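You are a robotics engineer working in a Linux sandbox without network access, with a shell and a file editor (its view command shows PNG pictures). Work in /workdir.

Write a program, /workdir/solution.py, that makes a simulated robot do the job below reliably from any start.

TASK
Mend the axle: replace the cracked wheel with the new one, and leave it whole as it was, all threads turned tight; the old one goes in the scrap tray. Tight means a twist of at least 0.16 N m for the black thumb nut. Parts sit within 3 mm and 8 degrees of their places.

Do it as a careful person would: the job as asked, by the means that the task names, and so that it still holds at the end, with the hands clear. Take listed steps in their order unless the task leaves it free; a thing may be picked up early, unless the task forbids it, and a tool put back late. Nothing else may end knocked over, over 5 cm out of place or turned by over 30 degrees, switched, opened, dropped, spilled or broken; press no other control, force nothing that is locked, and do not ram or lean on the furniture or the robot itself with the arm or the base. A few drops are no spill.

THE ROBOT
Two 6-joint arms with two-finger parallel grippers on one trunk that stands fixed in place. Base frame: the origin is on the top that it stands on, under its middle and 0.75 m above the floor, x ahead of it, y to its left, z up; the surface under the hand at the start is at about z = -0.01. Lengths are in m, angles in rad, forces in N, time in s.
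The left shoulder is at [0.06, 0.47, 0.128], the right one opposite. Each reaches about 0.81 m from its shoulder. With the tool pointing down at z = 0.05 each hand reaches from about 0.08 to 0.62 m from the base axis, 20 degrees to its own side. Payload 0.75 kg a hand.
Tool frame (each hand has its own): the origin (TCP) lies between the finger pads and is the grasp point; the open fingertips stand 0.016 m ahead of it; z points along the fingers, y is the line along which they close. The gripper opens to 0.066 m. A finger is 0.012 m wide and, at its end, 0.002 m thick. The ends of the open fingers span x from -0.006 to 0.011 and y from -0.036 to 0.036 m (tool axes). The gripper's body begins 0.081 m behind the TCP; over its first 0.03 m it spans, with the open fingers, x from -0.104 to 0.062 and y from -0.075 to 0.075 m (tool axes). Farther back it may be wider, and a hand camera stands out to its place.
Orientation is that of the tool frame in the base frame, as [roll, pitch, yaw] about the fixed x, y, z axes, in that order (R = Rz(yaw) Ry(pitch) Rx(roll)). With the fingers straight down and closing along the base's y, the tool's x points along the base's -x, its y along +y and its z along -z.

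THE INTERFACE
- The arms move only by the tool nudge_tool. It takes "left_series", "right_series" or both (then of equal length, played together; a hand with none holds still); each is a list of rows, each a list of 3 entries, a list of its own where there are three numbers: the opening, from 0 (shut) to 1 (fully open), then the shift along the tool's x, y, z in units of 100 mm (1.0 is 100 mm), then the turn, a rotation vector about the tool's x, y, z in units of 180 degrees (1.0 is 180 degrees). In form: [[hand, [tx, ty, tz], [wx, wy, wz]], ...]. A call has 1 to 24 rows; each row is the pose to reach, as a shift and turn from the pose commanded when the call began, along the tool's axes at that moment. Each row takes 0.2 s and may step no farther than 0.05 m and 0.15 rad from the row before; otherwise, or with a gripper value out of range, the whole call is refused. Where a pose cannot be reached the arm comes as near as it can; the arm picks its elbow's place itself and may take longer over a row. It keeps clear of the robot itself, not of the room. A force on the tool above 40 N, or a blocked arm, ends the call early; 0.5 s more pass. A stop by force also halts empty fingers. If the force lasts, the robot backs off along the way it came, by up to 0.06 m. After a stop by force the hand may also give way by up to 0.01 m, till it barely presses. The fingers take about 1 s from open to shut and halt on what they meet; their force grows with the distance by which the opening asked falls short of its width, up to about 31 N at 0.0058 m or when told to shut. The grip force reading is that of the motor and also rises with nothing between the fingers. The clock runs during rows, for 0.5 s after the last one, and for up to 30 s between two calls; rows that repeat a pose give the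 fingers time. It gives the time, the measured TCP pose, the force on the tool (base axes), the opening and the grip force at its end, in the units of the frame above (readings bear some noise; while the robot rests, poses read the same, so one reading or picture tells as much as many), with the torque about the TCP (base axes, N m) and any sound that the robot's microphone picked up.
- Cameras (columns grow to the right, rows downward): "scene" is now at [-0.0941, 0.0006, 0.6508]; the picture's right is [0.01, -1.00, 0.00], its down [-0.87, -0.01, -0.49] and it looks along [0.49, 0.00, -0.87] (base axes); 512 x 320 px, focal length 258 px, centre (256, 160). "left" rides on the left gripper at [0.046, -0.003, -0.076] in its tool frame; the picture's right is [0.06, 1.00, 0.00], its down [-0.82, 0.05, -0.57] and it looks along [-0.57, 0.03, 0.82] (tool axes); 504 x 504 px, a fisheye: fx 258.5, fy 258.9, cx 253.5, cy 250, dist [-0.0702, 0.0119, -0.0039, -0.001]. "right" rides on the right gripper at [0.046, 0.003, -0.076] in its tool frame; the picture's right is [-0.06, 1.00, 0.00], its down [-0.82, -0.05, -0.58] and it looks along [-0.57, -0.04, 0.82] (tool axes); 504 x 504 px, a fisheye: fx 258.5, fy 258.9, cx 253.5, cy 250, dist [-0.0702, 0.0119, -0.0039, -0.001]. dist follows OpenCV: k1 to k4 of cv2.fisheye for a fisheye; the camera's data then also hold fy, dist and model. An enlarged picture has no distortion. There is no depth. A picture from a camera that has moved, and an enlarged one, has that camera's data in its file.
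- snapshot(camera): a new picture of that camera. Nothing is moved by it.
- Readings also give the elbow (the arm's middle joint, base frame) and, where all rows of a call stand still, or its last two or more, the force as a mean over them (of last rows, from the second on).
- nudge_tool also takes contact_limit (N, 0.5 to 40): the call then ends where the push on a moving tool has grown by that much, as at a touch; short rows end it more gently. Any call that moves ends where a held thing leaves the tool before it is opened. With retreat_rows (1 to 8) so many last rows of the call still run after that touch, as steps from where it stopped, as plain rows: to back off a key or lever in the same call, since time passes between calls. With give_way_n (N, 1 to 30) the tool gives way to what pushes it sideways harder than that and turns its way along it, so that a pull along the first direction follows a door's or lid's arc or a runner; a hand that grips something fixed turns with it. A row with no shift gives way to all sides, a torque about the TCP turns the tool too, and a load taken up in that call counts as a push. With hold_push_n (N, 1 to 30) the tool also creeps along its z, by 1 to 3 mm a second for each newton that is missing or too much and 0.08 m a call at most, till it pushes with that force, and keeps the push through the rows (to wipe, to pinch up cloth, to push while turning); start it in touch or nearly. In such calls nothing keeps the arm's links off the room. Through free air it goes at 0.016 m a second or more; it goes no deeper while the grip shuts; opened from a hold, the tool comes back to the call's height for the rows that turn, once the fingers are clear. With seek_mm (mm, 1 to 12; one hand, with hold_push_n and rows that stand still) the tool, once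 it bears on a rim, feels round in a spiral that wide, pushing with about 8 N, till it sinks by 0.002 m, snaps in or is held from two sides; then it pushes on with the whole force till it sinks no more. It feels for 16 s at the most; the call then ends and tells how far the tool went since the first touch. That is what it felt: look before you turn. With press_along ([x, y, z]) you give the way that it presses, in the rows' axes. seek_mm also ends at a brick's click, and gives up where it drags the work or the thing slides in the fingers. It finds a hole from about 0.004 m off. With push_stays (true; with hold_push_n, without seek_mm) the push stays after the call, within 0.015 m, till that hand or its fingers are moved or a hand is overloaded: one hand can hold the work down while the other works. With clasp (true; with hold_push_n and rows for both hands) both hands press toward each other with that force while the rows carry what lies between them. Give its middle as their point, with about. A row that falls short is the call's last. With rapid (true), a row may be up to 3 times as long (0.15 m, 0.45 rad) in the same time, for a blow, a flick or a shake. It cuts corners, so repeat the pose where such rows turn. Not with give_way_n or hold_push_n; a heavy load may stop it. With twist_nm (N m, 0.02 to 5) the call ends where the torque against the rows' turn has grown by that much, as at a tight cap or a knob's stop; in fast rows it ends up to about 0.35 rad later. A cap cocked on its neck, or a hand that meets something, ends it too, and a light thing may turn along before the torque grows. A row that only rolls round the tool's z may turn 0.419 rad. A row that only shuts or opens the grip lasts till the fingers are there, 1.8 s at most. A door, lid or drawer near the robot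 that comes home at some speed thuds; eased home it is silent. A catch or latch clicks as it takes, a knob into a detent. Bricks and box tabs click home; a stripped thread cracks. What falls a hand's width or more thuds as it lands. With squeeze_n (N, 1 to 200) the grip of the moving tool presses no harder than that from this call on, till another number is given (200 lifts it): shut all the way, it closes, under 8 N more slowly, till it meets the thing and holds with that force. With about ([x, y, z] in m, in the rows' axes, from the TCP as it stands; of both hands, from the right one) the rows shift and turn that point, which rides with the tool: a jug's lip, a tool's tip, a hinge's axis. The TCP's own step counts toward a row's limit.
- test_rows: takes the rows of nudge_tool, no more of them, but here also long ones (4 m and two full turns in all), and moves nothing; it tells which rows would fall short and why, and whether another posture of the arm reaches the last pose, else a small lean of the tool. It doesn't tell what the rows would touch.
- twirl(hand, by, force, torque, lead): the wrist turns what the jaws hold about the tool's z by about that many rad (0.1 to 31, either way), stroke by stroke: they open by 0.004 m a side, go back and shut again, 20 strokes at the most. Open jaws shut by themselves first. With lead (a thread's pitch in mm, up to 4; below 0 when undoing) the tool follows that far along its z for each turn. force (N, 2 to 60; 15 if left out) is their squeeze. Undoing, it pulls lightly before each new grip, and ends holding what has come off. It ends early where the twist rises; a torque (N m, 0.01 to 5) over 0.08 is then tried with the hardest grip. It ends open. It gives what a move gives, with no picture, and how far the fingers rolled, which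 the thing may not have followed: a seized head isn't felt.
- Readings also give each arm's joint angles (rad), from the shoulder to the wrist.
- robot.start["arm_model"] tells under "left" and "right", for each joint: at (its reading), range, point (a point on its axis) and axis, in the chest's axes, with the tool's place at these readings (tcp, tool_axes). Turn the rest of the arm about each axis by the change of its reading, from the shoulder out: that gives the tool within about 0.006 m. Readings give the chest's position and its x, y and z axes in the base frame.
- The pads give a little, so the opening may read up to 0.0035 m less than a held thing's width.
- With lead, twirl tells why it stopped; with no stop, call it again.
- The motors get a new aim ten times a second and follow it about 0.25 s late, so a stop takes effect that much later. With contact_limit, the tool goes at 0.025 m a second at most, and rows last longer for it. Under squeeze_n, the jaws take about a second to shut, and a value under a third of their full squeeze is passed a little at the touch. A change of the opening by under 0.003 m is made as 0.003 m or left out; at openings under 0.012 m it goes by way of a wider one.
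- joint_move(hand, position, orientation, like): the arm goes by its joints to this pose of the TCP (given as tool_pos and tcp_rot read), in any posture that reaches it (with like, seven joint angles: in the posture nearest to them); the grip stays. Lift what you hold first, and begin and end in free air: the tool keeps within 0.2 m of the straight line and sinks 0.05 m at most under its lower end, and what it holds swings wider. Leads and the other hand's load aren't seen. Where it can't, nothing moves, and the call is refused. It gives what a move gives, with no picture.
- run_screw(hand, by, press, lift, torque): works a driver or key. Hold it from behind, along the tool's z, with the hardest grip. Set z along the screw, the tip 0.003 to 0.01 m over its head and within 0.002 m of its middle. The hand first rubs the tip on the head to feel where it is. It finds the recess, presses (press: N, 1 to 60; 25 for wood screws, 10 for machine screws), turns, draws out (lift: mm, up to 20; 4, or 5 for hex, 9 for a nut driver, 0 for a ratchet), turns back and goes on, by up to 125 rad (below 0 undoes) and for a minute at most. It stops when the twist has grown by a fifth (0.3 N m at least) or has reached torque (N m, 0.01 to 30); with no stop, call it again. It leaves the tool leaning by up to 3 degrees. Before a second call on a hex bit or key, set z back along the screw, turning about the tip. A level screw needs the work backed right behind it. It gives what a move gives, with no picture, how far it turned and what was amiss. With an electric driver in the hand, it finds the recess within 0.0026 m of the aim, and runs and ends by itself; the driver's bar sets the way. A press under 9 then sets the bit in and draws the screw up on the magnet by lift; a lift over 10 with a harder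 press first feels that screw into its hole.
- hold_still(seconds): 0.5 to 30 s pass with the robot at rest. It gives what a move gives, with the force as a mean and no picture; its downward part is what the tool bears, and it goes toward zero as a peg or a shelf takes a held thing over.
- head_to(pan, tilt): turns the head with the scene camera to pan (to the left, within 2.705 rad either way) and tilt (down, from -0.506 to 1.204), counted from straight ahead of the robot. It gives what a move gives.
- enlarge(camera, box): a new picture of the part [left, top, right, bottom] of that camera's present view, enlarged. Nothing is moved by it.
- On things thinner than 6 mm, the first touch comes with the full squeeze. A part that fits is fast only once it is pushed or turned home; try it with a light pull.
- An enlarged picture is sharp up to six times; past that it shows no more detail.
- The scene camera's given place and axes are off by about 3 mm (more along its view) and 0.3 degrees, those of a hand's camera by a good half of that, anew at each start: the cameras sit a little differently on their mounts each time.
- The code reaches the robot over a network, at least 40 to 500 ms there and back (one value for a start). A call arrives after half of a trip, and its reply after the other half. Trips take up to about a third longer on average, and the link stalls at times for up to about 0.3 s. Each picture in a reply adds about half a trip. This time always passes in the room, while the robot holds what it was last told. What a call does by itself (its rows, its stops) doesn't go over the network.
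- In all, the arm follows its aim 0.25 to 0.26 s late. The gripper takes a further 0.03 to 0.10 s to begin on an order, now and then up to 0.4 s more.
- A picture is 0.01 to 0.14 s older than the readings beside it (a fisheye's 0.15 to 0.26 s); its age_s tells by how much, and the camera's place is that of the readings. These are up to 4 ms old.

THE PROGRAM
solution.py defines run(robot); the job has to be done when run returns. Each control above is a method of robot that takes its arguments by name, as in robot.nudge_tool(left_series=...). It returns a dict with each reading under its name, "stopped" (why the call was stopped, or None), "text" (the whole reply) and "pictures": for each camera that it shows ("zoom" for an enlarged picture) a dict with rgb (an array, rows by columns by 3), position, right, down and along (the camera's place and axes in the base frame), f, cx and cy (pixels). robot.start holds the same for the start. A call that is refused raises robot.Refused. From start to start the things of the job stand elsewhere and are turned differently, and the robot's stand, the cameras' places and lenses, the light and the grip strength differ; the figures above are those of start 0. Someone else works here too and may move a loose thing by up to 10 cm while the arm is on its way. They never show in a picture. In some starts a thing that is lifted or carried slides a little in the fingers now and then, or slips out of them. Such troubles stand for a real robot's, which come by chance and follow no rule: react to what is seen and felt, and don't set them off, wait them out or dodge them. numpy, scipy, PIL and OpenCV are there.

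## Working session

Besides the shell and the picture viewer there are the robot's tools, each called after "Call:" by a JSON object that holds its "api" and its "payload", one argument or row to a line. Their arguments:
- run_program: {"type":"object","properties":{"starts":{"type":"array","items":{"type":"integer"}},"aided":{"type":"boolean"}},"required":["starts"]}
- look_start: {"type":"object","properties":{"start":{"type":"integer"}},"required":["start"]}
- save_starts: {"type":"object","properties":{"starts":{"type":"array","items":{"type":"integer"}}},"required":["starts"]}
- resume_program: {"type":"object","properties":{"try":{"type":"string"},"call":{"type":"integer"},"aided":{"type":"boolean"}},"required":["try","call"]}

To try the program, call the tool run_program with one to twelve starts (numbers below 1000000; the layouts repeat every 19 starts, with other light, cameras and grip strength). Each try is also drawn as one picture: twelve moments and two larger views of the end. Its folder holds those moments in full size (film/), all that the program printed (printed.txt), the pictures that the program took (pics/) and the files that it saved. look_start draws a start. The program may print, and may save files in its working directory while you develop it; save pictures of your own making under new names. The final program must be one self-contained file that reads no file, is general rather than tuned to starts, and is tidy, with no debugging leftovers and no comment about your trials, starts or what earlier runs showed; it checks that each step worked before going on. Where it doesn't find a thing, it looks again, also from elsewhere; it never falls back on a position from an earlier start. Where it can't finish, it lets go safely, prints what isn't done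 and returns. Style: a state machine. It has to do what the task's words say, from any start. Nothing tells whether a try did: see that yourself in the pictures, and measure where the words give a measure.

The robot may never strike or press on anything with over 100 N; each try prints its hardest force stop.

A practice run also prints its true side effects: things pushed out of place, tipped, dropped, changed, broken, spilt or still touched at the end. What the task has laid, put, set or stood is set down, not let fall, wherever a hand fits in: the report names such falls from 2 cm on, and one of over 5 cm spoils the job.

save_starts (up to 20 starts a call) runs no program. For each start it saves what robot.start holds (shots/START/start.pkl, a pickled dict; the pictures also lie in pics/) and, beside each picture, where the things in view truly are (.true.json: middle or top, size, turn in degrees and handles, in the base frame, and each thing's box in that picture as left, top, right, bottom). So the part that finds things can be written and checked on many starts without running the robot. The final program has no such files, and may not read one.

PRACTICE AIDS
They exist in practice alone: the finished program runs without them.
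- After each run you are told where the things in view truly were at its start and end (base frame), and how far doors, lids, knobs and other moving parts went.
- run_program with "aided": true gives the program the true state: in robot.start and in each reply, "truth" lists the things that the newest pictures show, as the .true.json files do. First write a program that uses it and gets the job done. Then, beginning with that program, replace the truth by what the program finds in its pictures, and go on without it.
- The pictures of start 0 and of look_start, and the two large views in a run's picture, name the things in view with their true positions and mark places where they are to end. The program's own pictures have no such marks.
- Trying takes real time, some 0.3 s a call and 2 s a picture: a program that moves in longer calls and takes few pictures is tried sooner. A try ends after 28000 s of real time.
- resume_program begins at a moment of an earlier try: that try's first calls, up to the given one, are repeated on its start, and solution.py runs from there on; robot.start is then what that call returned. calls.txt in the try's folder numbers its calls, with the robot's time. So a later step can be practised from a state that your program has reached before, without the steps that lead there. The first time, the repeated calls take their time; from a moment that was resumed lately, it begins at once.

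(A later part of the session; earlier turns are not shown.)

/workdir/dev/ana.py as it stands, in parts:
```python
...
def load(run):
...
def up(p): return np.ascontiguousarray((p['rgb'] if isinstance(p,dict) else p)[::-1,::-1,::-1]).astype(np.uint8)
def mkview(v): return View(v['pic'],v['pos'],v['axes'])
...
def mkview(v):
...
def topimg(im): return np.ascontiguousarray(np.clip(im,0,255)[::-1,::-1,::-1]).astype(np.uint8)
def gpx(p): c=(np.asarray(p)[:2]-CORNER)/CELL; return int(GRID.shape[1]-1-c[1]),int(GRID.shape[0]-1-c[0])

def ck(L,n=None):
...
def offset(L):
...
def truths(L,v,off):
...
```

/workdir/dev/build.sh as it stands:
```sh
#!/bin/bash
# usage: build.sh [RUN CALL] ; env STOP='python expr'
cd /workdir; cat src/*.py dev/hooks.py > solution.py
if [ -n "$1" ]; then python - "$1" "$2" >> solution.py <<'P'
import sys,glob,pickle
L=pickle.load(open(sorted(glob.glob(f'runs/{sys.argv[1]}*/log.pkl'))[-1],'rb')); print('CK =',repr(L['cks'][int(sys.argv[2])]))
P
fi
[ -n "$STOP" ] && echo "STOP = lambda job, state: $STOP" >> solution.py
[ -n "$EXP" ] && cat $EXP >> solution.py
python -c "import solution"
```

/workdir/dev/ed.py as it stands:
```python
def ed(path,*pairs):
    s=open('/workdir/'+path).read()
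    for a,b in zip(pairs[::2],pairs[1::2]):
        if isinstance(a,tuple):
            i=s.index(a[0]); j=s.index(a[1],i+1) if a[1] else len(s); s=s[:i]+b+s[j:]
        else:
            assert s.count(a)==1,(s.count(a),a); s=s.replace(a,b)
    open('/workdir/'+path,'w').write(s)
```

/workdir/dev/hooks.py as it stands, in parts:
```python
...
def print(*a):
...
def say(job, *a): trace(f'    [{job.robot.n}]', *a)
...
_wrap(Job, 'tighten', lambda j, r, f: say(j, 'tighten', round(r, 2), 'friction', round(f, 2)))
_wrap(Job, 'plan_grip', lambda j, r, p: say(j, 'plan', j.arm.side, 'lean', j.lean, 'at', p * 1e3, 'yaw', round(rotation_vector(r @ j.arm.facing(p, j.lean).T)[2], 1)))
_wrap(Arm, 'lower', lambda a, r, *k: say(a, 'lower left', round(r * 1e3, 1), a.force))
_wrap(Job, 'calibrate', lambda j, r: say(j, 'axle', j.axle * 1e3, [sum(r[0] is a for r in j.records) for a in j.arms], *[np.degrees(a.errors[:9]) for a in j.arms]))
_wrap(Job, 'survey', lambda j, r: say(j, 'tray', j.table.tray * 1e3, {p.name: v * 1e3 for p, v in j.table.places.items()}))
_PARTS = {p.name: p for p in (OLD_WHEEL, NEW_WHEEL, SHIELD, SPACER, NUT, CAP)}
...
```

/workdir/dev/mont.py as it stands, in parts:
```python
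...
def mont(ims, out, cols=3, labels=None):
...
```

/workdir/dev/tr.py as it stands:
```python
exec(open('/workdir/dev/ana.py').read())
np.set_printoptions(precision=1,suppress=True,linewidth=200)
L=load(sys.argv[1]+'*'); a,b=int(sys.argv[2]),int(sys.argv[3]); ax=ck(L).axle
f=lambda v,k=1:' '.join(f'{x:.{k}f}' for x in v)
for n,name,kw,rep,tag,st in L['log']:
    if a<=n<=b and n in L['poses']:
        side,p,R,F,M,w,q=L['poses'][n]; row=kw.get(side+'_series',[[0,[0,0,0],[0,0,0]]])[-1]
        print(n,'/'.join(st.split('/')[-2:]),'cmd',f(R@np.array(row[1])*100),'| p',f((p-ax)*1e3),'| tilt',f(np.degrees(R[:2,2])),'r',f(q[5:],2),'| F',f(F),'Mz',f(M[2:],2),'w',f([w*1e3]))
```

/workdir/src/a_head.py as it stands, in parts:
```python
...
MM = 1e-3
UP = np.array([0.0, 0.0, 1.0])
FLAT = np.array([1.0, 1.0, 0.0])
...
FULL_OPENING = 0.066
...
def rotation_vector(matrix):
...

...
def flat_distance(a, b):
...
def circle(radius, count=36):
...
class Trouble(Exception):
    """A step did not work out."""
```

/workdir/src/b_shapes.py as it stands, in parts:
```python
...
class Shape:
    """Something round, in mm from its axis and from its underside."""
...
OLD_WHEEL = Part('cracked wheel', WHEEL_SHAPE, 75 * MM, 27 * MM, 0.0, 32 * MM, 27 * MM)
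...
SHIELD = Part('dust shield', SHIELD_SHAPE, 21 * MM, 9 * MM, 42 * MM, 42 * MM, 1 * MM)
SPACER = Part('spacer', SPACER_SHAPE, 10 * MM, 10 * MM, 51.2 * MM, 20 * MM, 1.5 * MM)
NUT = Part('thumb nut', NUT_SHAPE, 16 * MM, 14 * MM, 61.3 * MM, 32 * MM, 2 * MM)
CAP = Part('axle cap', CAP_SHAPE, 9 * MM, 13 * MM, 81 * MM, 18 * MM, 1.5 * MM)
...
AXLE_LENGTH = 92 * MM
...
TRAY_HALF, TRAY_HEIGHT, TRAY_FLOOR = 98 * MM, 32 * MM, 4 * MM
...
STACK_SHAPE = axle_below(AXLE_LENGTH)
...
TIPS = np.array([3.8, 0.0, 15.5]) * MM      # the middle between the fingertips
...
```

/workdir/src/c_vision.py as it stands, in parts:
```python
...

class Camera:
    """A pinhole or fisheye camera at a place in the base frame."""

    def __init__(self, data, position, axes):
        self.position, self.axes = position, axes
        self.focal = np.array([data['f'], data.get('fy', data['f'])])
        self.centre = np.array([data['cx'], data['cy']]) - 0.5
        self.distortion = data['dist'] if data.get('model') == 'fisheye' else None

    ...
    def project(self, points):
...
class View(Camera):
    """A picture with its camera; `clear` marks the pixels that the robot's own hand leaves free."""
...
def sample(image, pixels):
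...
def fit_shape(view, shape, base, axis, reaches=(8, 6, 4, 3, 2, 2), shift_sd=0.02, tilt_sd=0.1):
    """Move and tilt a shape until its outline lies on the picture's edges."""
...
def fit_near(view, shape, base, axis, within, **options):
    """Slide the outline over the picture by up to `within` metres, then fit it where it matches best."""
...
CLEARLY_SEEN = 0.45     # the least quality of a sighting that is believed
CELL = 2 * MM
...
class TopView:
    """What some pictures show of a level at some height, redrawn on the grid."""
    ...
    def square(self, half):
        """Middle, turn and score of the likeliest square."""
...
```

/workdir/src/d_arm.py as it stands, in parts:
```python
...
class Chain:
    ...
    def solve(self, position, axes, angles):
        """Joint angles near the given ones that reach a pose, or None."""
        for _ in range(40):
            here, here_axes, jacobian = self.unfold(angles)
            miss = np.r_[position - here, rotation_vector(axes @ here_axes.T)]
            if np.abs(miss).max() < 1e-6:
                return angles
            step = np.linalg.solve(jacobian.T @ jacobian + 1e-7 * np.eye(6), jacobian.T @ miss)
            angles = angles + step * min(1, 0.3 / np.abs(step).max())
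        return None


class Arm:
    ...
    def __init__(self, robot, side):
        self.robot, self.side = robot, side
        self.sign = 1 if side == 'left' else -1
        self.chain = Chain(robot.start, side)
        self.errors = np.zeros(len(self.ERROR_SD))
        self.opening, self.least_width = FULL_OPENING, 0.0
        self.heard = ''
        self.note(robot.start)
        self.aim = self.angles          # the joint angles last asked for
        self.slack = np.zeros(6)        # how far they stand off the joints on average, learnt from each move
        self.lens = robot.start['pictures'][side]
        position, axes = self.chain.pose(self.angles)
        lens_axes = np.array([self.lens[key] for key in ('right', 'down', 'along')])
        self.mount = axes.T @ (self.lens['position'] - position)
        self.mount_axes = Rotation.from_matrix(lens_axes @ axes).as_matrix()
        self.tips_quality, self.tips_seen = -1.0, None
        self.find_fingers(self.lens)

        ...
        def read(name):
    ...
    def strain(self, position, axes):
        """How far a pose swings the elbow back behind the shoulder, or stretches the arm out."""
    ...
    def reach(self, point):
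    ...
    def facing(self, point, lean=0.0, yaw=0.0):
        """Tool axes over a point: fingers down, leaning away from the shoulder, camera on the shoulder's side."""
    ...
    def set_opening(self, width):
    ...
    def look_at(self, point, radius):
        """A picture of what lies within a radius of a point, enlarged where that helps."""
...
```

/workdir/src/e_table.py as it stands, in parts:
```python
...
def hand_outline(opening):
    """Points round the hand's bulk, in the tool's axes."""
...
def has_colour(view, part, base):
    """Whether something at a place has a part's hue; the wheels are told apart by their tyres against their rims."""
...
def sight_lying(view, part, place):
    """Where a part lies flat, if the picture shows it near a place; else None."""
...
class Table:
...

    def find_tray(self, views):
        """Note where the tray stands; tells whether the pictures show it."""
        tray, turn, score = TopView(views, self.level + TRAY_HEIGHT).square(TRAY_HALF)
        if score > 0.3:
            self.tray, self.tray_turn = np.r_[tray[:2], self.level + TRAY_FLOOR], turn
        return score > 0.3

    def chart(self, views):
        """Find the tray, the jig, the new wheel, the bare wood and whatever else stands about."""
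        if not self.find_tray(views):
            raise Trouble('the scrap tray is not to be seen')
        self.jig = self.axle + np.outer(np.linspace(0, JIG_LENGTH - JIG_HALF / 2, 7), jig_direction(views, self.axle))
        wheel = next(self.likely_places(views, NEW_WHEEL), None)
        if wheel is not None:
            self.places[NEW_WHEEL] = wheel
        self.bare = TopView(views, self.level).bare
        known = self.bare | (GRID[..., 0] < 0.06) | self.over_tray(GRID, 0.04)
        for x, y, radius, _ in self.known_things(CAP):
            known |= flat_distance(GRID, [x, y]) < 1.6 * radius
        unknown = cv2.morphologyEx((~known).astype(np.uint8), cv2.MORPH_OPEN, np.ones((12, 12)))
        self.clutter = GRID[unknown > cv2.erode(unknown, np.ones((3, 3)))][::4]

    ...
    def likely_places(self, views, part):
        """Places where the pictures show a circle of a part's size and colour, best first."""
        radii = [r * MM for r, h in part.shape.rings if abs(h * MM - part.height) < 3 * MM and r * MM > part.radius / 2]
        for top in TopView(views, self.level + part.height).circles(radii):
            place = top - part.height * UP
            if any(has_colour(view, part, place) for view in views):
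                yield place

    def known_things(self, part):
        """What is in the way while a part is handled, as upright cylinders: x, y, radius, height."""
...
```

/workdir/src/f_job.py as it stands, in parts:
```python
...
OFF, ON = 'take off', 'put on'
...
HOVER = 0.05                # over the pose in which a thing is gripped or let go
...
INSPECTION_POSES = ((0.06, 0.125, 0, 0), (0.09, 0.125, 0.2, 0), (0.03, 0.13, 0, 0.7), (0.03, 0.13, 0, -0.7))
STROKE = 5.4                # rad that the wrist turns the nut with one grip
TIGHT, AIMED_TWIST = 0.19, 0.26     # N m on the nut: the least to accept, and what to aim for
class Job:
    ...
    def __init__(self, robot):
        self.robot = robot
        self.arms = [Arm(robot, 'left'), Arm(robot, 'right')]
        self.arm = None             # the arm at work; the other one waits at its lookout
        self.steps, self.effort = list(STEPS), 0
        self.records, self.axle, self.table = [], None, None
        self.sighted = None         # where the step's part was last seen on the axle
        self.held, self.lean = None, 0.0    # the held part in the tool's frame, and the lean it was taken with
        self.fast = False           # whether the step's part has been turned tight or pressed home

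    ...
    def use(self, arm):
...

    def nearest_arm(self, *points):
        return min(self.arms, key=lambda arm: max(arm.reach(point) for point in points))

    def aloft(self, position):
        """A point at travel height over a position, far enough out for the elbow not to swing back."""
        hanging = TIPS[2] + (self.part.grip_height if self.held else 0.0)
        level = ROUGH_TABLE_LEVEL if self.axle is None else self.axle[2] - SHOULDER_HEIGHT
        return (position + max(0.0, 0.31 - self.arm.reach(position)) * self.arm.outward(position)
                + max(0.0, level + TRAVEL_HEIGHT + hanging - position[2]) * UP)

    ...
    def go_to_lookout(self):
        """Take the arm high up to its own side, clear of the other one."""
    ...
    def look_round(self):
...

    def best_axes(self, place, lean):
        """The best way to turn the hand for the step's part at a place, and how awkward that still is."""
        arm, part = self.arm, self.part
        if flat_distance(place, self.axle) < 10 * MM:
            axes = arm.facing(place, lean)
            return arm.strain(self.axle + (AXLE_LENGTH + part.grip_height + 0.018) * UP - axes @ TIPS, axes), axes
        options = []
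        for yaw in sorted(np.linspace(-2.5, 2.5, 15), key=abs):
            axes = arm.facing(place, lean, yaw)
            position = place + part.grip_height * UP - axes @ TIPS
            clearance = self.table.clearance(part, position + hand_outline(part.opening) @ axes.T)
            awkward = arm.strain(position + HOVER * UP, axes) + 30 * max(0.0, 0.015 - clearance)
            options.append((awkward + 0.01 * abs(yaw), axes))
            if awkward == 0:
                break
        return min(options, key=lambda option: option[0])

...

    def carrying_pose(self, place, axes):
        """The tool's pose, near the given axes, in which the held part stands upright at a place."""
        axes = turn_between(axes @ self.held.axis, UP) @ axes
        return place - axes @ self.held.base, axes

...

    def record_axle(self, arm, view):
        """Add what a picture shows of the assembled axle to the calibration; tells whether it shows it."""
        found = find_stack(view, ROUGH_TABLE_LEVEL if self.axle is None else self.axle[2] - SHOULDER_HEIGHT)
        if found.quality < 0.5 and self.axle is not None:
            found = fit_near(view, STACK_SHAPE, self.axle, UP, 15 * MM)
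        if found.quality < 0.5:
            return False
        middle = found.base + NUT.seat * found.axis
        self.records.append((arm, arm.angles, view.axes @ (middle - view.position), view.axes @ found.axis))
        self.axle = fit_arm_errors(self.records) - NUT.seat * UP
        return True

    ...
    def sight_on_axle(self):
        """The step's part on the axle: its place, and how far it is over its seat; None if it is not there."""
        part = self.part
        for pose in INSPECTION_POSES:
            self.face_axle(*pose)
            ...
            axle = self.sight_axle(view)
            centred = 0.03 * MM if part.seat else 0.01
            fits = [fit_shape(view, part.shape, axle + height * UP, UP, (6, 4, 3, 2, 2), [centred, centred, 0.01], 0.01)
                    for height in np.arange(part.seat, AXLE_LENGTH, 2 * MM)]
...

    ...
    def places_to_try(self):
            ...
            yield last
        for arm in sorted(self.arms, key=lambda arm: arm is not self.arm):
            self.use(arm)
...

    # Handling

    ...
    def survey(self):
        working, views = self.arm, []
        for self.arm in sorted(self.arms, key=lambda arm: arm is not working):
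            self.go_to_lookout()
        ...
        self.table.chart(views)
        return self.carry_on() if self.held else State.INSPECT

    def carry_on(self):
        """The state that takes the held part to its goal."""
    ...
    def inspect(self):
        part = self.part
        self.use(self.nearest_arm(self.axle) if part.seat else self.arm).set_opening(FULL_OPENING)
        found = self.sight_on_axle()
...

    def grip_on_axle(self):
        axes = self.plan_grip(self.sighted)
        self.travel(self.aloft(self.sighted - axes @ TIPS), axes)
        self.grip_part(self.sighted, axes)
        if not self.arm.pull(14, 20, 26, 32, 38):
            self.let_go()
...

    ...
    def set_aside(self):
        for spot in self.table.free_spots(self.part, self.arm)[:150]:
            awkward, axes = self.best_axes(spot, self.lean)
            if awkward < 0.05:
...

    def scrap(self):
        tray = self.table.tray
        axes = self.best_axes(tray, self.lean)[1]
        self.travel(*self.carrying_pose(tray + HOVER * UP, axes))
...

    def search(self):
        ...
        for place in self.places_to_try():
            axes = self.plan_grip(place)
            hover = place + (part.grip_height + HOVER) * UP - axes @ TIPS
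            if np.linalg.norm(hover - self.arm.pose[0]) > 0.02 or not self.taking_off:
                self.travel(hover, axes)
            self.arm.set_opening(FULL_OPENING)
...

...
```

View /workdir/view/a.png

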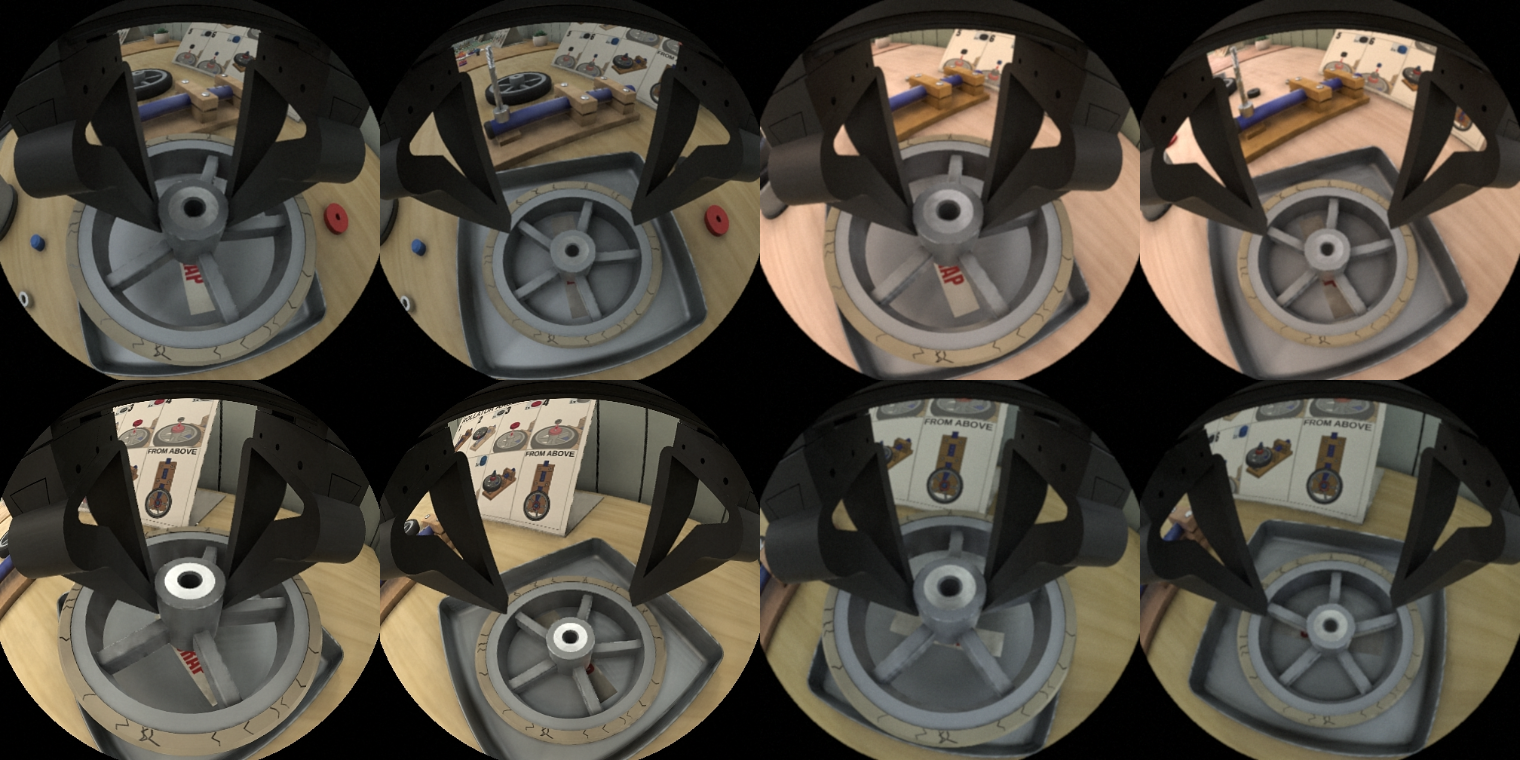

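```bash
cd /workdir && cat > /tmp/e.py <<'E'
exec(open('dev/ed.py').read())
ed('src/e_table.py',
("    def find_tray","        self.jig = self.axle"),'''    def chart(self, views):
        """Find the tray, the jig, the new wheel, the bare wood and whatever else stands about."""
        tray, turn, score = TopView(views, self.level + TRAY_HEIGHT).square(TRAY_HALF)
        if score < 0.3:
            raise Trouble('the scrap tray is not to be seen')
        self.tray, self.tray_turn = np.r_[tray[:2], self.level + TRAY_FLOOR], turn
''',
"""            if any(has_colour(view, part, place) for view in views):""",
"""            taken = any(flat_distance(place, there) < 15 * MM for other, there in self.places.items() if other is not part)
            if not taken and any(has_colour(view, part, place) for view in views):""")
ed('src/f_job.py',
("    def best_axes","    def carrying_pose"),'''    def best_axes(self, arm, place, lean):
        """How awkward it is at best for an arm to hold the step's part at a place, and the tool's axes for that."""
        part = self.part
        if flat_distance(place, self.axle) < 10 * MM:
            axes = arm.facing(place, lean)
            return arm.strain(self.axle + (AXLE_LENGTH + part.grip_height + 0.018) * UP - axes @ TIPS, axes), axes
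        options = []
        for yaw in sorted(np.linspace(-2.5, 2.5, 15), key=abs):
            axes = arm.facing(place, lean, yaw)
            position = place + part.grip_height * UP - axes @ TIPS
            clearance = self.table.clearance(part, position + hand_outline(part.opening) @ axes.T)
            awkward = arm.strain(position + HOVER * UP, axes) + 30 * max(0.0, 0.015 - clearance)
            options.append((awkward + 0.01 * abs(yaw), axes))
            if awkward == 0:
                break
        return min(options, key=lambda option: option[0])

    def plan_grip(self, place):
        """Choose the arm and the lean for taking the step's part from a place to its goal.

        Returns the tool's axes, or None if no hand fits in there.
        """
        goal, options = self.table.tray if self.part is OLD_WHEEL else self.axle, []
        for arm in self.arms:
            for lean in (0.0, 0.2, 0.3, 0.4, 0.5):
                awkward, axes = self.best_axes(arm, place, lean)
                awkward += self.best_axes(arm, goal, lean)[0]
                if awkward < TOO_AWKWARD:
                    options.append((awkward + 0.4 * lean + max(arm.reach(place), arm.reach(goal)), arm, lean, axes))
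        if not options:
            return None
        _, arm, self.lean, axes = min(options, key=lambda option: option[0])
        self.use(arm)
        return axes

''',
("    def nearest_arm","    def aloft"),"",
"self.use(self.nearest_arm(self.axle) if part.seat else self.arm).set_opening(FULL_OPENING)",
"nearest = min(self.arms, key=lambda arm: arm.reach(self.axle))\n        self.use(nearest if part.seat else self.arm).set_opening(FULL_OPENING)",
"self.best_axes(spot, self.lean)","self.best_axes(self.arm, spot, self.lean)",
"self.best_axes(tray, self.lean)","self.best_axes(self.arm, tray, self.lean)",
"STROKE = 5.4 ","TOO_AWKWARD = 0.75\nSTROKE = 5.4 ",
"""        axes = self.plan_grip(self.sighted)
""","""        axes = self.plan_grip(self.sighted)
        if axes is None:
            raise Trouble(f'neither arm can take the {self.part.name}')
""",
"""            axes = self.plan_grip(place)
""","""            axes = self.plan_grip(place)
            if axes is None:
                continue
""",
("            centred = 0.03","        return None\n\n    def sight_held"),
"""            shape, play = part.shape + Shape(solids=((0, 4, 0, 45),) * (part is not CAP)), 0.3 * MM if part.seat else 0.01
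            fits = [fit_shape(view, shape, axle + height * UP, UP, (8, 6, 4, 3, 2, 2), [play, play, 0.01], 0.01)
                    for height in np.arange(part.seat, AXLE_LENGTH + 2 * MM, 2 * MM)]
            found = max(fits, key=lambda fit: fit.quality * (flat_distance(fit.base, axle) < 4 * MM))
            if found.quality > CLEARLY_SEEN and (part.seat or has_colour(view, part, found.base)):
                ray = found.base - view.position
                centred = found.base + ray * ((axle - found.base)[:2] @ ray[:2]) / (ray[:2] @ ray[:2]) * bool(part.seat)
                return centred, centred[2] - axle[2] - part.seat
""",
"""    def record_axle(self""",'''    def look_from_head(self):
        """A picture from the head camera, shifted so that it agrees with the hands on where the axle stands."""
        picture = self.robot.snapshot(camera='scene')['pictures']['scene']
        view = View(picture, np.array(picture['position']), camera_axes(picture))
        if self.head_shift is None:
            found = fit_near(view, STACK_SHAPE, self.axle, UP, 25 * MM, reaches=(3, 2, 2), tilt_sd=1e-4,
                             shift_sd=[0.02, 0.02, 0.01 * MM])
            self.head_shift = (self.axle - found.base) * (found.quality > CLEARLY_SEEN)
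        view.position = view.position + self.head_shift
        return view

    def look_over_table(self):
        """Pictures from both lookouts and from the head."""
        working, views = self.arm, []
        try:
            for self.arm in sorted(self.arms, key=lambda arm: arm is not working):
                self.go_to_lookout()
                if not (self.held and self.arm is working):
                    views += self.look_round()
        finally:
            self.arm = working
        return views + [self.look_from_head()]

    def record_axle(self''',
("        working, views = self.arm, []\n        for self.arm","        return self.carry_on() if"),"        self.table.chart(self.look_over_table())\n",
"self.records, self.axle, self.table = [], None, None","self.records, self.axle, self.table, self.head_shift = [], None, None, None",
("        for arm in sorted(self.arms, key=lambda arm: arm is not self.arm):","    # Handling"),
"""        for place in list(self.table.likely_places(self.look_over_table(), part))[:8]:
            arm = self.use(min(self.arms, key=lambda arm: arm.reach(place)))
            self.go_to_lookout()
            found = sight_lying(arm.look_at(place, part.radius + 0.025), part, place)
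            if found is not None:
                yield np.r_[found[:2], place[2]]

""")
ed('src/c_vision.py',"class Camera:","def camera_axes(picture):\n    return np.array([picture[key] for key in ('right', 'down', 'along')])\n\n\nclass Camera:")
ed('src/d_arm.py',"        lens_axes = np.array([self.lens[key] for key in ('right', 'down', 'along')])\n","","lens_axes @ axes","camera_axes(self.lens) @ axes")
ed('dev/hooks.py',"round(rotation_vector(r @","r is not None and round(rotation_vector(r @","say(j, 'tray',","say(j, 'head', j.head_shift * 1e3, 'tray',")
E
python /tmp/e.py; cat > /tmp/a.py <<'E'
exec(open('dev/ana.py').read())
import time
L=load('026_start6'); job=ck(L,431); off=offset(L)
V=[v for v in L['views'] if 440<v['n']<=453]; print([(v['n'],v['side']) for v in V]); T={}
for v in V: T.update(truths(L,v,off))
views=[mkview(v) for v in V]
for part in (SHIELD,SPACER,NUT,CAP,OLD_WHEEL):
    job.table.places={}
    C=list(job.table.likely_places(views,part)); print(part.name,len(C),[int(flat_distance(c,T[part])*1e3) for c in C[:10]],[(sample(v.clear,v.project(T[part][None]))>.99)[0]*1 for v in views])
job.steps=[(ON,SHIELD)]; job.use=lambda a:0; t=time.time(); job.plan_grip(T[SHIELD]); print(time.time()-t)
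mont([up(v['pic']) for v in V],'view/a.png',cols=3)
E
time python /tmp/a.py
```

```text
[(441, 'right'), (443, 'right'), (445, 'right'), (449, 'left'), (451, 'left'), (453, 'left')]
dust shield 1 [3] [np.int64(1), np.int64(0), np.int64(0), np.int64(1), np.int64(1), np.int64(0)]
spacer 39 [209, 161, 262, 4, 89, 166, 217, 259, 166, 194] [np.int64(1), np.int64(0), np.int64(1), np.int64(1), np.int64(1), np.int64(0)]
thumb nut 38 [364, 391, 5, 397, 523, 530, 338, 151, 704, 342] [np.int64(1), np.int64(0), np.int64(0), np.int64(0), np.int64(1), np.int64(1)]
axle cap 1 [4] [np.int64(1), np.int64(0), np.int64(0), np.int64(1), np.int64(1), np.int64(0)]
cracked wheel 6 [4, 424, 384, 230, 144, 150] [np.int64(1), np.int64(1), np.int64(1), np.int64(0), np.int64(1), np.int64(1)]
1.0914852619171143
real	0m3.261s
user	0m3.323s
sys	0m0.180s
```

View /workdir/view/a.png

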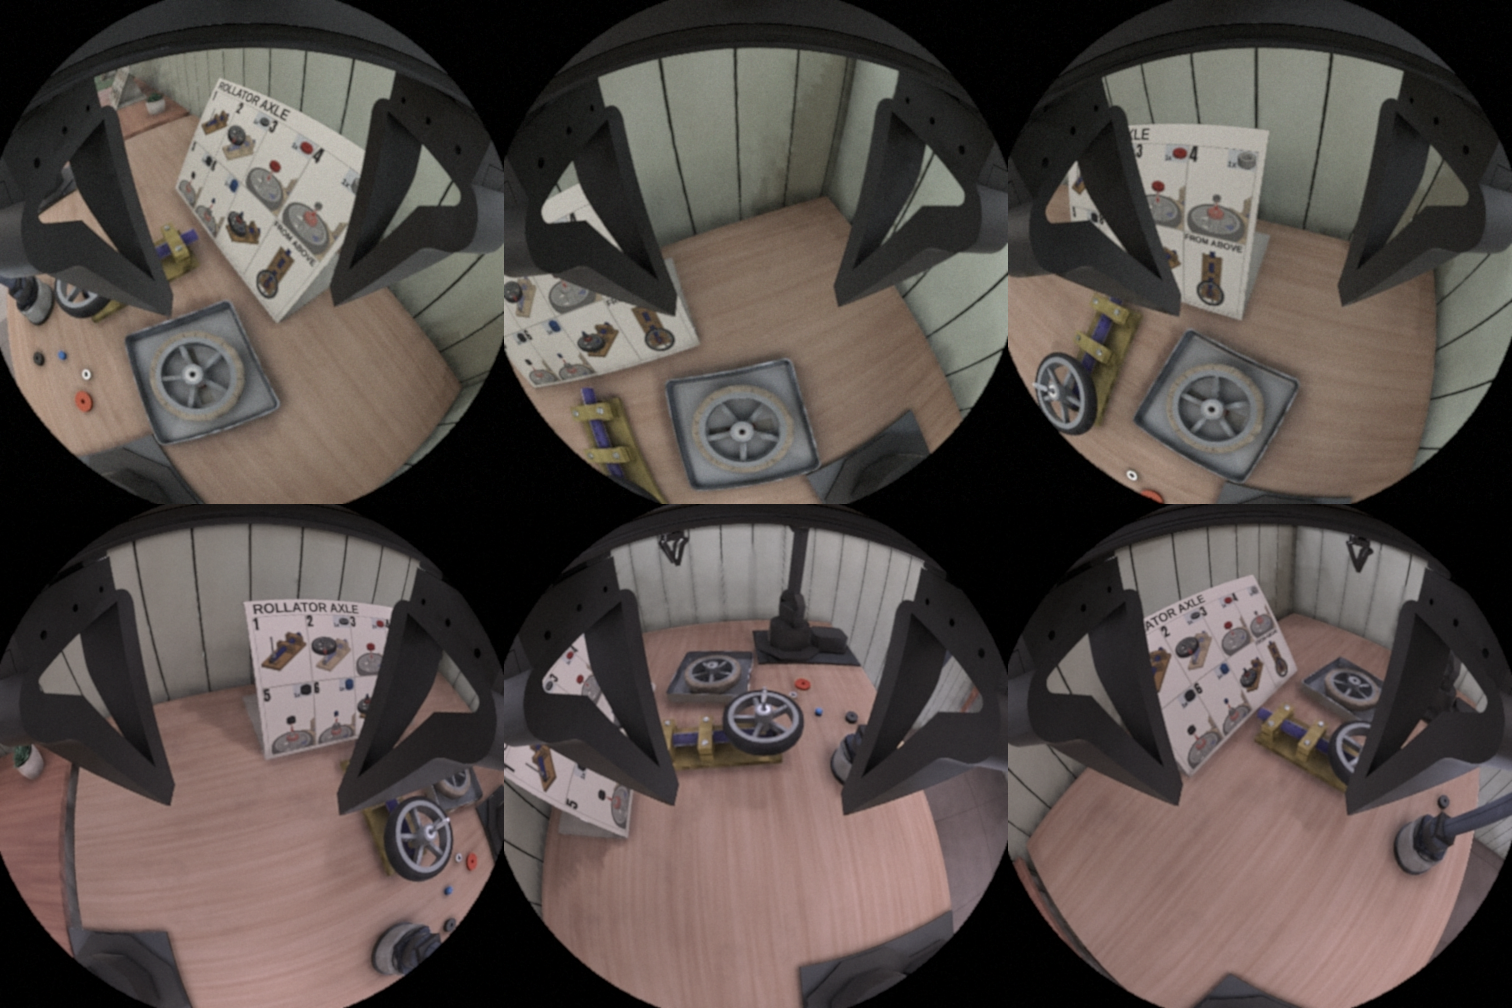

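```bash
cd /workdir && cat > /tmp/e.py <<'E'
exec(open('dev/ed.py').read())
ed('src/f_job.py',
("        for place in list(self.table.likely_places(self.look_over","    # Handling"),
"""        places = self.table.likely_places(self.look_over_table(), part)
        yield from sorted(places, key=lambda place: last is not None and flat_distance(place, last) > 0.12)

""")
E
python /tmp/e.py; STOP='job.effort>12' dev/build.sh
```

```text
(no output)
```

Call:
{"api": "run_program", "payload": {
  "starts": [2,5,6,7,8,9,10,11],
  "aided": true
}}

```text
start 2: the program ran to its end; ended at 1072 s after 672 calls; force stops 0; side effects: none; picture: runs/027_start2/film.png
truly, at the start (base frame, m): new wheel middle [0.2, 0.182, 0.015], turned -1.0 degrees; red dust shield middle [0.271, 0.037, 0.1], turned -82.0 degrees; black thumb nut middle [0.271, 0.037, 0.122], turned -82.0 degrees; blue axle cap middle [0.271, 0.037, 0.142], turned -82.0 degrees; cracked wheel middle [0.271, 0.037, 0.075], turned -82.0 degrees; scrap tray top [0.352, -0.258, -0.002], turned -80.0 degrees; scrap tray middle [0.352, -0.258, 0.01], turned -80.0 degrees; wheel leaflet middle [0.653, -0.034, 0.126], turned -80.0 degrees
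truly, at the end (base frame, m): new wheel middle [0.271, 0.037, 0.075], turned 2.0 degrees; red dust shield middle [0.271, 0.036, 0.1], turned -60.0 degrees; steel spacer middle [0.271, 0.036, 0.11], turned -87.0 degrees; black thumb nut middle [0.271, 0.037, 0.122], turned 71.0 degrees; blue axle cap middle [0.271, 0.037, 0.142], turned -85.0 degrees; cracked wheel middle [0.348, -0.255, 0.019], turned -114.0 degrees; scrap tray top [0.352, -0.258, -0.002], turned -80.0 degrees; scrap tray middle [0.352, -0.258, 0.01], turned -80.0 degrees
[669] END 672 1072.3 steps left 0

start 5: the program ran to its end; ended at 1029 s after 680 calls; force stops 0; side effects: none; picture: runs/027_start5/film.png
truly, at the start (base frame, m): new wheel middle [0.365, 0.075, 0.02], turned -80.0 degrees; red dust shield middle [0.274, -0.076, 0.105], turned -92.0 degrees; black thumb nut middle [0.274, -0.076, 0.127], turned -92.0 degrees; blue axle cap middle [0.274, -0.076, 0.147], turned -92.0 degrees; cracked wheel middle [0.274, -0.076, 0.08], turned -92.0 degrees; scrap tray top [0.32, -0.361, 0.003], turned -106.0 degrees; scrap tray middle [0.32, -0.361, 0.015], turned -106.0 degrees; wheel leaflet middle [0.619, -0.137, 0.131], turned -99.0 degrees
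truly, at the end (base frame, m): new wheel middle [0.274, -0.076, 0.08], turned -96.0 degrees; red dust shield middle [0.274, -0.076, 0.105], turned -93.0 degrees; steel spacer middle [0.274, -0.076, 0.115], turned -95.0 degrees; black thumb nut middle [0.274, -0.076, 0.127], turned -132.0 degrees; blue axle cap middle [0.274, -0.076, 0.147], turned -96.0 degrees; cracked wheel middle [0.316, -0.36, 0.024], turned -131.0 degrees; scrap tray top [0.32, -0.361, 0.003], turned -106.0 degrees; scrap tray middle [0.32, -0.361, 0.015], turned -106.0 degrees; wheel leaflet middle [0.619, -0.137, 0.131], turned -99.0 degrees
[677] END 680 1029.1 steps left 0

start 6: the program ran to its end; ended at 1028 s after 684 calls; force stops 0; side effects: none; picture: runs/027_start6/film.png
truly, at the start (base frame, m): new wheel middle [0.184, 0.157, 0.013], turned -142.0 degrees; red dust shield middle [0.186, -0.074, 0.098], turned -90.0 degrees; steel spacer middle [0.186, -0.074, 0.108], turned -90.0 degrees; black thumb nut middle [0.186, -0.074, 0.12], turned -90.0 degrees; blue axle cap middle [0.186, -0.074, 0.14], turned -90.0 degrees; cracked wheel middle [0.186, -0.074, 0.073], turned -90.0 degrees; scrap tray top [0.293, -0.307, -0.004], turned -100.0 degrees; scrap tray middle [0.293, -0.307, 0.008], turned -100.0 degrees; wheel leaflet middle [0.548, -0.089, 0.124], turned -89.0 degrees
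truly, at the end (base frame, m): new wheel middle [0.186, -0.074, 0.073], turned -151.0 degrees; red dust shield middle [0.186, -0.073, 0.098], turned -93.0 degrees; steel spacer middle [0.186, -0.073, 0.108], turned -85.0 degrees; black thumb nut middle [0.186, -0.074, 0.12], turned 64.0 degrees; blue axle cap middle [0.186, -0.074, 0.14], turned -86.0 degrees; cracked wheel middle [0.292, -0.309, 0.017], turned -130.0 degrees; scrap tray top [0.293, -0.307, -0.004], turned -100.0 degrees; scrap tray middle [0.293, -0.307, 0.008], turned -100.0 degrees; wheel leaflet middle [0.548, -0.089, 0.124], turned -89.0 degrees
[681] END 684 1027.7 steps left 0

start 7: the program ran to its end; ended at 1060 s after 668 calls; force stops 0; side effects: none; picture: runs/027_start7/film.png
truly, at the start (base frame, m): new wheel middle [0.273, 0.278, 0.015], turned -121.0 degrees; red dust shield middle [0.218, -0.013, 0.1], turned -94.0 degrees; black thumb nut middle [0.218, -0.013, 0.122], turned -94.0 degrees; blue axle cap middle [0.218, -0.013, 0.142], turned -94.0 degrees; cracked wheel middle [0.218, -0.013, 0.075], turned -94.0 degrees; scrap tray top [0.249, -0.298, -0.002], turned -84.0 degrees; scrap tray middle [0.249, -0.298, 0.01], turned -84.0 degrees; wheel leaflet middle [0.562, 0.06, 0.126], turned -85.0 degrees
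truly, at the end (base frame, m): new wheel middle [0.218, -0.013, 0.075], turned -150.0 degrees; red dust shield middle [0.217, -0.013, 0.1], turned -94.0 degrees; steel spacer middle [0.218, -0.013, 0.11], turned -103.0 degrees; black thumb nut middle [0.218, -0.013, 0.122], turned 59.0 degrees; blue axle cap middle [0.218, -0.013, 0.142], turned -90.0 degrees; cracked wheel middle [0.248, -0.297, 0.019], turned -122.0 degrees; scrap tray top [0.249, -0.298, -0.002], turned -84.0 degrees; scrap tray middle [0.249, -0.298, 0.01], turned -84.0 degrees; wheel leaflet middle [0.562, 0.06, 0.126], turned -85.0 degrees
[665] END 668 1060.0 steps left 0

start 8: the program ran to its end; ended at 1254 s after 727 calls; force stops 0; side effects: none; picture: runs/027_start8/film.png
truly, at the start (base frame, m): new wheel middle [0.262, 0.169, 0.016], turned 1.0 degrees; red dust shield middle [0.295, 0.038, 0.102], turned -83.0 degrees; black thumb nut middle [0.295, 0.038, 0.124], turned -83.0 degrees; blue axle cap middle [0.295, 0.038, 0.144], turned -83.0 degrees; cracked wheel middle [0.295, 0.038, 0.076], turned -83.0 degrees; scrap tray top [0.277, -0.23, -0.001], turned -76.0 degrees; scrap tray middle [0.277, -0.23, 0.011], turned -76.0 degrees; wheel leaflet middle [0.643, 0.1, 0.128], turned -75.0 degrees
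truly, at the end (base frame, m): new wheel middle [0.295, 0.039, 0.076], turned -11.0 degrees; red dust shield middle [0.295, 0.038, 0.102], turned -104.0 degrees; steel spacer middle [0.295, 0.038, 0.111], turned -84.0 degrees; black thumb nut middle [0.295, 0.038, 0.124], turned 75.0 degrees; blue axle cap middle [0.295, 0.038, 0.144], turned -158.0 degrees; cracked wheel middle [0.276, -0.23, 0.02], turned -88.0 degrees; scrap tray top [0.277, -0.23, -0.001], turned -76.0 degrees; scrap tray middle [0.277, -0.23, 0.011], turned -76.0 degrees
<307 PICK_UP: the left hand has lost its hold
[724] END 727 1254.3 steps left 0

start 9: the program ran to its end; ended at 455 s after 279 calls; force stops 0; side effects: none; picture: runs/027_start9/film.png
truly, at the start (base frame, m): new wheel middle [0.284, 0.242, 0.015], turned 138.0 degrees; red dust shield middle [0.251, -0.027, 0.101], turned -103.0 degrees; black thumb nut middle [0.251, -0.027, 0.123], turned -103.0 degrees; blue axle cap middle [0.251, -0.027, 0.143], turned -103.0 degrees; cracked wheel middle [0.251, -0.027, 0.075], turned -103.0 degrees; scrap tray top [0.185, -0.242, -0.002], turned -95.0 degrees; scrap tray middle [0.185, -0.242, 0.01], turned -95.0 degrees; wheel leaflet middle [0.592, -0.101, 0.127], turned -104.0 degrees
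truly, at the end (base frame, m): new wheel middle [0.284, 0.242, 0.015], turned 138.0 degrees; red dust shield middle [-0.073, -0.125, -0.001], turned -17.0 degrees; steel spacer middle [0.354, -0.287, -0.001], turned -69.0 degrees; black thumb nut middle [0.018, -0.147, 0.001], turned -4.0 degrees; blue axle cap middle [0.364, -0.212, 0.002], turned -86.0 degrees; cracked wheel middle [0.251, -0.027, 0.075], turned -103.0 degrees; scrap tray top [0.185, -0.242, -0.002], turned -95.0 degrees; scrap tray middle [0.185, -0.242, 0.01], turned -95.0 degrees
<221 SET_ASIDE: stopped in row 17 (right hand): the arm was blocked (hand on the robot's body); the commanded pose is now the measured one
<249 INSPECT: stopped in row 10 (right hand): the arm was blocked (hand on the robot's body); the commanded pose is now the measured one
<254 INSPECT: stopped in row 7 (right hand): the arm was blocked (hand on the robot's body); the commanded pose is now the measured one
<259 INSPECT: stopped in row 7 (right hand): the arm was blocked (hand on the robot's body); the commanded pose is now the measured one
<264 INSPECT: stopped in row 7 (right hand): the arm was blocked (hand on the robot's body); the commanded pose is now the measured one
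<269 INSPECT: stopped in row 7 (right hand): the arm was blocked (hand on the robot's body); the commanded pose is now the measured one
<274 INSPECT: stopped in row 7 (right hand): the arm was blocked (hand on the robot's body); the commanded pose is now the measured one
<279 INSPECT: stopped in row 7 (right hand): the arm was blocked (hand on the robot's body); the commanded pose is now the measured one
!! END 279 455.3 steps left 6

start 10: the program ran to its end; ended at 1089 s after 678 calls; force stops 0; side effects: none; picture: runs/027_start10/film.png
truly, at the start (base frame, m): new wheel middle [0.21, 0.181, 0.019], turned -47.0 degrees; red dust shield middle [0.242, 0.011, 0.105], turned -95.0 degrees; black thumb nut middle [0.242, 0.011, 0.127], turned -95.0 degrees; blue axle cap middle [0.242, 0.011, 0.147], turned -95.0 degrees; cracked wheel middle [0.242, 0.011, 0.079], turned -95.0 degrees; scrap tray top [0.182, -0.256, 0.002], turned -98.0 degrees; scrap tray middle [0.182, -0.256, 0.014], turned -98.0 degrees; wheel leaflet middle [0.552, -0.098, 0.131], turned -111.0 degrees
truly, at the end (base frame, m): new wheel middle [0.243, 0.011, 0.079], turned -54.0 degrees; red dust shield middle [0.242, 0.011, 0.105], turned -92.0 degrees; steel spacer middle [0.243, 0.011, 0.114], turned -91.0 degrees; black thumb nut middle [0.242, 0.011, 0.127], turned 52.0 degrees; blue axle cap middle [0.242, 0.011, 0.147], turned -91.0 degrees; cracked wheel middle [0.184, -0.259, 0.023], turned 133.0 degrees; scrap tray top [0.182, -0.256, 0.002], turned -98.0 degrees; scrap tray middle [0.182, -0.256, 0.014], turned -98.0 degrees; wheel leaflet middle [0.552, -0.098, 0.131], turned -111.0 degrees
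[675] END 678 1088.5 steps left 0

start 11: the program ran to its end; ended at 1258 s after 685 calls; force stops 0; side effects: none; picture: runs/027_start11/film.png
truly, at the start (base frame, m): new wheel middle [0.277, 0.224, 0.013], turned 41.0 degrees; red dust shield middle [0.275, -0.011, 0.098], turned -98.0 degrees; black thumb nut middle [0.275, -0.011, 0.12], turned -98.0 degrees; blue axle cap middle [0.275, -0.011, 0.141], turned -98.0 degrees; cracked wheel middle [0.275, -0.011, 0.073], turned -98.0 degrees; scrap tray top [0.198, -0.279, -0.004], turned -58.0 degrees; scrap tray middle [0.198, -0.279, 0.008], turned -58.0 degrees; wheel leaflet middle [0.623, -0.072, 0.125], turned -93.0 degrees
truly, at the end (base frame, m): new wheel middle [0.276, -0.01, 0.073], turned 22.0 degrees; red dust shield middle [0.275, -0.01, 0.098], turned -100.0 degrees; steel spacer middle [0.275, -0.01, 0.108], turned -91.0 degrees; black thumb nut middle [0.275, -0.011, 0.12], turned 48.0 degrees; blue axle cap middle [0.275, -0.011, 0.141], turned -93.0 degrees; cracked wheel middle [0.195, -0.272, 0.017], turned -109.0 degrees; scrap tray top [0.198, -0.279, -0.004], turned -58.0 degrees; scrap tray middle [0.198, -0.279, 0.008], turned -58.0 degrees
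[682] END 685 1257.9 steps left 0
```

```bash
cd /workdir; python dev/tr.py 027_start9 219 224 | cut -c1-130; python dev/tr.py 027_start9 247 254 | cut -c1-130; sed -n '/SEARCH new/,/PUT_ON new/p' runs/027_start8/trace.txt | cut -c1-250;  python dev/tr.py 027_start8 305 311 | cut -c1-130; cat > /tmp/a.py <<'E'
exec(open('dev/ana.py').read())
L=load('027_start9')
for n in (221,249,254):
    s,p,R,*_=L['poses'][n]; print(p*1e3,'post in tool',R.T@(-p*FLAT)*1e3)
ims=[]
for r in ('027_start9','027_start10','027_start11','027_start6','026_start1','027_start8'):
    L=load(r); job=ck(L,330); t=job.table
    im=topimg(np.dstack([t.bare*150.]*3))
    for x,y,rad,h in t.known_things(CAP)+[(*t.places[CAP][:2],.009,0)]: cv2.circle(im,gpx((x,y)),int(rad/CELL),(0,0,255),1)
    for c in t.clutter: cv2.circle(im,gpx(c),1,(0,255,255),-1)
    for a in job.arms:
        for rr in (.24,.52): cv2.circle(im,gpx(a.chain.shoulder),int(rr/CELL),(255,0,0),1)
    ims.append(im[:,60:-60])
mont(ims,'view/a.png',cols=3)
E
python /tmp/a.py
```

```text
219 lift_off/correct cmd -0.5 -0.3 8.0 | p 0.8 2.0 121.9 | tilt 0.4 -0.2 r -0.08 | F -0.4 0.0 -3.5 Mz 0.00 w 39.9
221 travel/move cmd -54.0 -330.5 -14.9 | p -229.8 -83.7 131.7 | tilt 2.6 0.4 r -0.69 | F 1.0 1.0 2.1 Mz 0.41 w 39.5
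222 recover/relax cmd 0.0 0.0 0.0 | p -229.7 -83.7 131.6 | tilt 2.5 0.4 r -0.69 | F 0.8 0.8 2.8 Mz 0.36 w 39.5
223 recover/move cmd -0.0 -0.0 -0.0 | p -229.7 -83.7 131.6 | tilt 2.5 0.4 r -0.69 | F -0.5 0.3 2.4 Mz 0.39 w 39.5
224 travel/move cmd -268.8 -234.2 133.9 | p 68.4 -285.1 280.4 | tilt -0.2 -0.4 r -0.07 | F -4.2 -1.8 -5.2 Mz 0.13 w 39.5
247 inspect/set_opening cmd 0.0 0.0 0.0 | p -322.8 -104.6 8.1 | tilt 0.7 -1.7 r -0.77 | F -0.5 -0.2 -3.9 Mz -0.07 w 65.7
248 travel/move cmd -0.4 -5.3 117.3 | p -322.1 -103.6 125.4 | tilt 0.8 -1.9 r -0.77 | F -0.1 0.4 -3.5 Mz 0.02 w 65.7
249 travel/move cmd 287.8 -74.7 -5.6 | p -265.2 -100.6 125.2 | tilt -0.4 -2.8 r -0.60 | F 3.8 -18.8 0.3 Mz 0.37 w 65.7
250 let_go/relax cmd 0.0 0.0 0.0 | p -265.5 -100.7 125.2 | tilt -0.5 -2.8 r -0.60 | F 4.5 -14.7 -1.8 Mz 0.49 w 65.7
251 let_go/set_opening cmd 0.0 0.0 0.0 | p -265.6 -100.7 125.2 | tilt -0.5 -2.8 r -0.60 | F 3.5 -14.8 -1.4 Mz 0.50 w 65.7
252 recover/move cmd -0.0 -0.0 0.4 | p -265.7 -100.7 125.2 | tilt -0.5 -2.9 r -0.60 | F 3.5 -14.6 -2.1 Mz 0.49 w 65.7
253 inspect/set_opening cmd 0.0 0.0 0.0 | p -265.6 -100.5 124.9 | tilt -0.5 -2.9 r -0.60 | F 2.6 -15.2 -2.1 Mz 0.53 w 65.7
254 travel/move cmd 242.6 17.4 -2.6 | p -270.5 -103.7 125.5 | tilt -1.6 -3.5 r -0.56 | F 4.5 -19.2 0.9 Mz 0.31 w 65.7
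[294] t=530 SEARCH new wheel
    [296] plan left lean 0.0 at [254.  168.    2.1] yaw 1.1
[300] t=543 PICK_UP new wheel
    [305] lower left 0.3 [-0.2 -0.7  2. ]
  <307 pick_up/move> stopped in row 6 (left hand): the held thing left the tool; the commanded pose is now the measured one 
!! PICK_UP: the left hand has lost its hold
[307] t=555 RECOVER new wheel
[310] t=561 INSPECT new wheel
    [314] axle [ 0.1 -0.1  0. ]
    [316] axle [-0.3  0.7 -0. ]
    [318] axle [ 0.5  0.1 -0. ]
    [320] axle [-0.4 -0.3  0. ]
    [320] on axle None
[320] t=581 SEARCH new wheel
    [320] plan left lean 0.0 at [259.1 170.1   1.5] yaw 1.1
    [341] plan left lean 0.0 at [250.  220.    2.1] yaw 0.0
[345] t=632 PICK_UP new wheel
    [352] lower left -0.3 [ 0.3 -0.5  1.9]
    [355] held [ 3.5  0.4 41.1] [0.1 0.3] 0.92 w 31.2
[355] t=645 PUT_ON new wheel
305 lower/correct cmd 0.1 -0.1 -2.0 | p -28.1 130.6 -17.7 | tilt 0.3 -0.3 r 1.05 | F -0.2 -0.7 2.0 Mz -0.05 w 48.0
306 grip/set_opening cmd 0.0 0.0 0.0 | p -27.8 131.0 -18.6 | tilt 0.4 -0.4 r 1.06 | F -0.8 -1.1 4.0 Mz 0.10 w 31.6
307 pick_up/move cmd 5.4 -2.2 61.2 | p -28.5 131.4 30.2 | tilt 0.0 0.1 r 1.06 | F -0.4 -0.5 1.7 Mz 0.03 w 0.0
308 let_go/relax cmd 0.0 0.0 0.0 | p -28.5 131.4 30.2 | tilt 0.0 0.1 r 1.06 | F -0.2 0.6 0.6 Mz -0.02 w 0.0
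309 let_go/set_opening cmd 0.0 0.0 0.0 | p -28.5 131.4 30.2 | tilt 0.0 0.1 r 1.06 | F -0.8 0.2 0.3 Mz -0.01 w 48.0
310 recover/move cmd 3.4 0.5 56.1 | p -29.2 132.2 78.3 | tilt -0.2 0.4 r 1.05 | F -0.3 -0.2 -2.8 Mz 0.04 w 48.0
311 inspect/set_opening cmd 0.0 0.0 0.0 | p -29.2 132.2 78.3 | tilt -0.2 0.4 r 1.05 | F 0.1 -0.3 -3.3 Mz 0.00 w 65.9
[  19.96 -107.58  190.48] post in tool [-92.47 -58.5   -0.23]
[ -15.47 -124.52  184.  ] post in tool [-82.91 -93.99  -6.1 ]
[ -20.8  -127.61  184.33] post in tool [-85.62 -96.53  -8.31]
```

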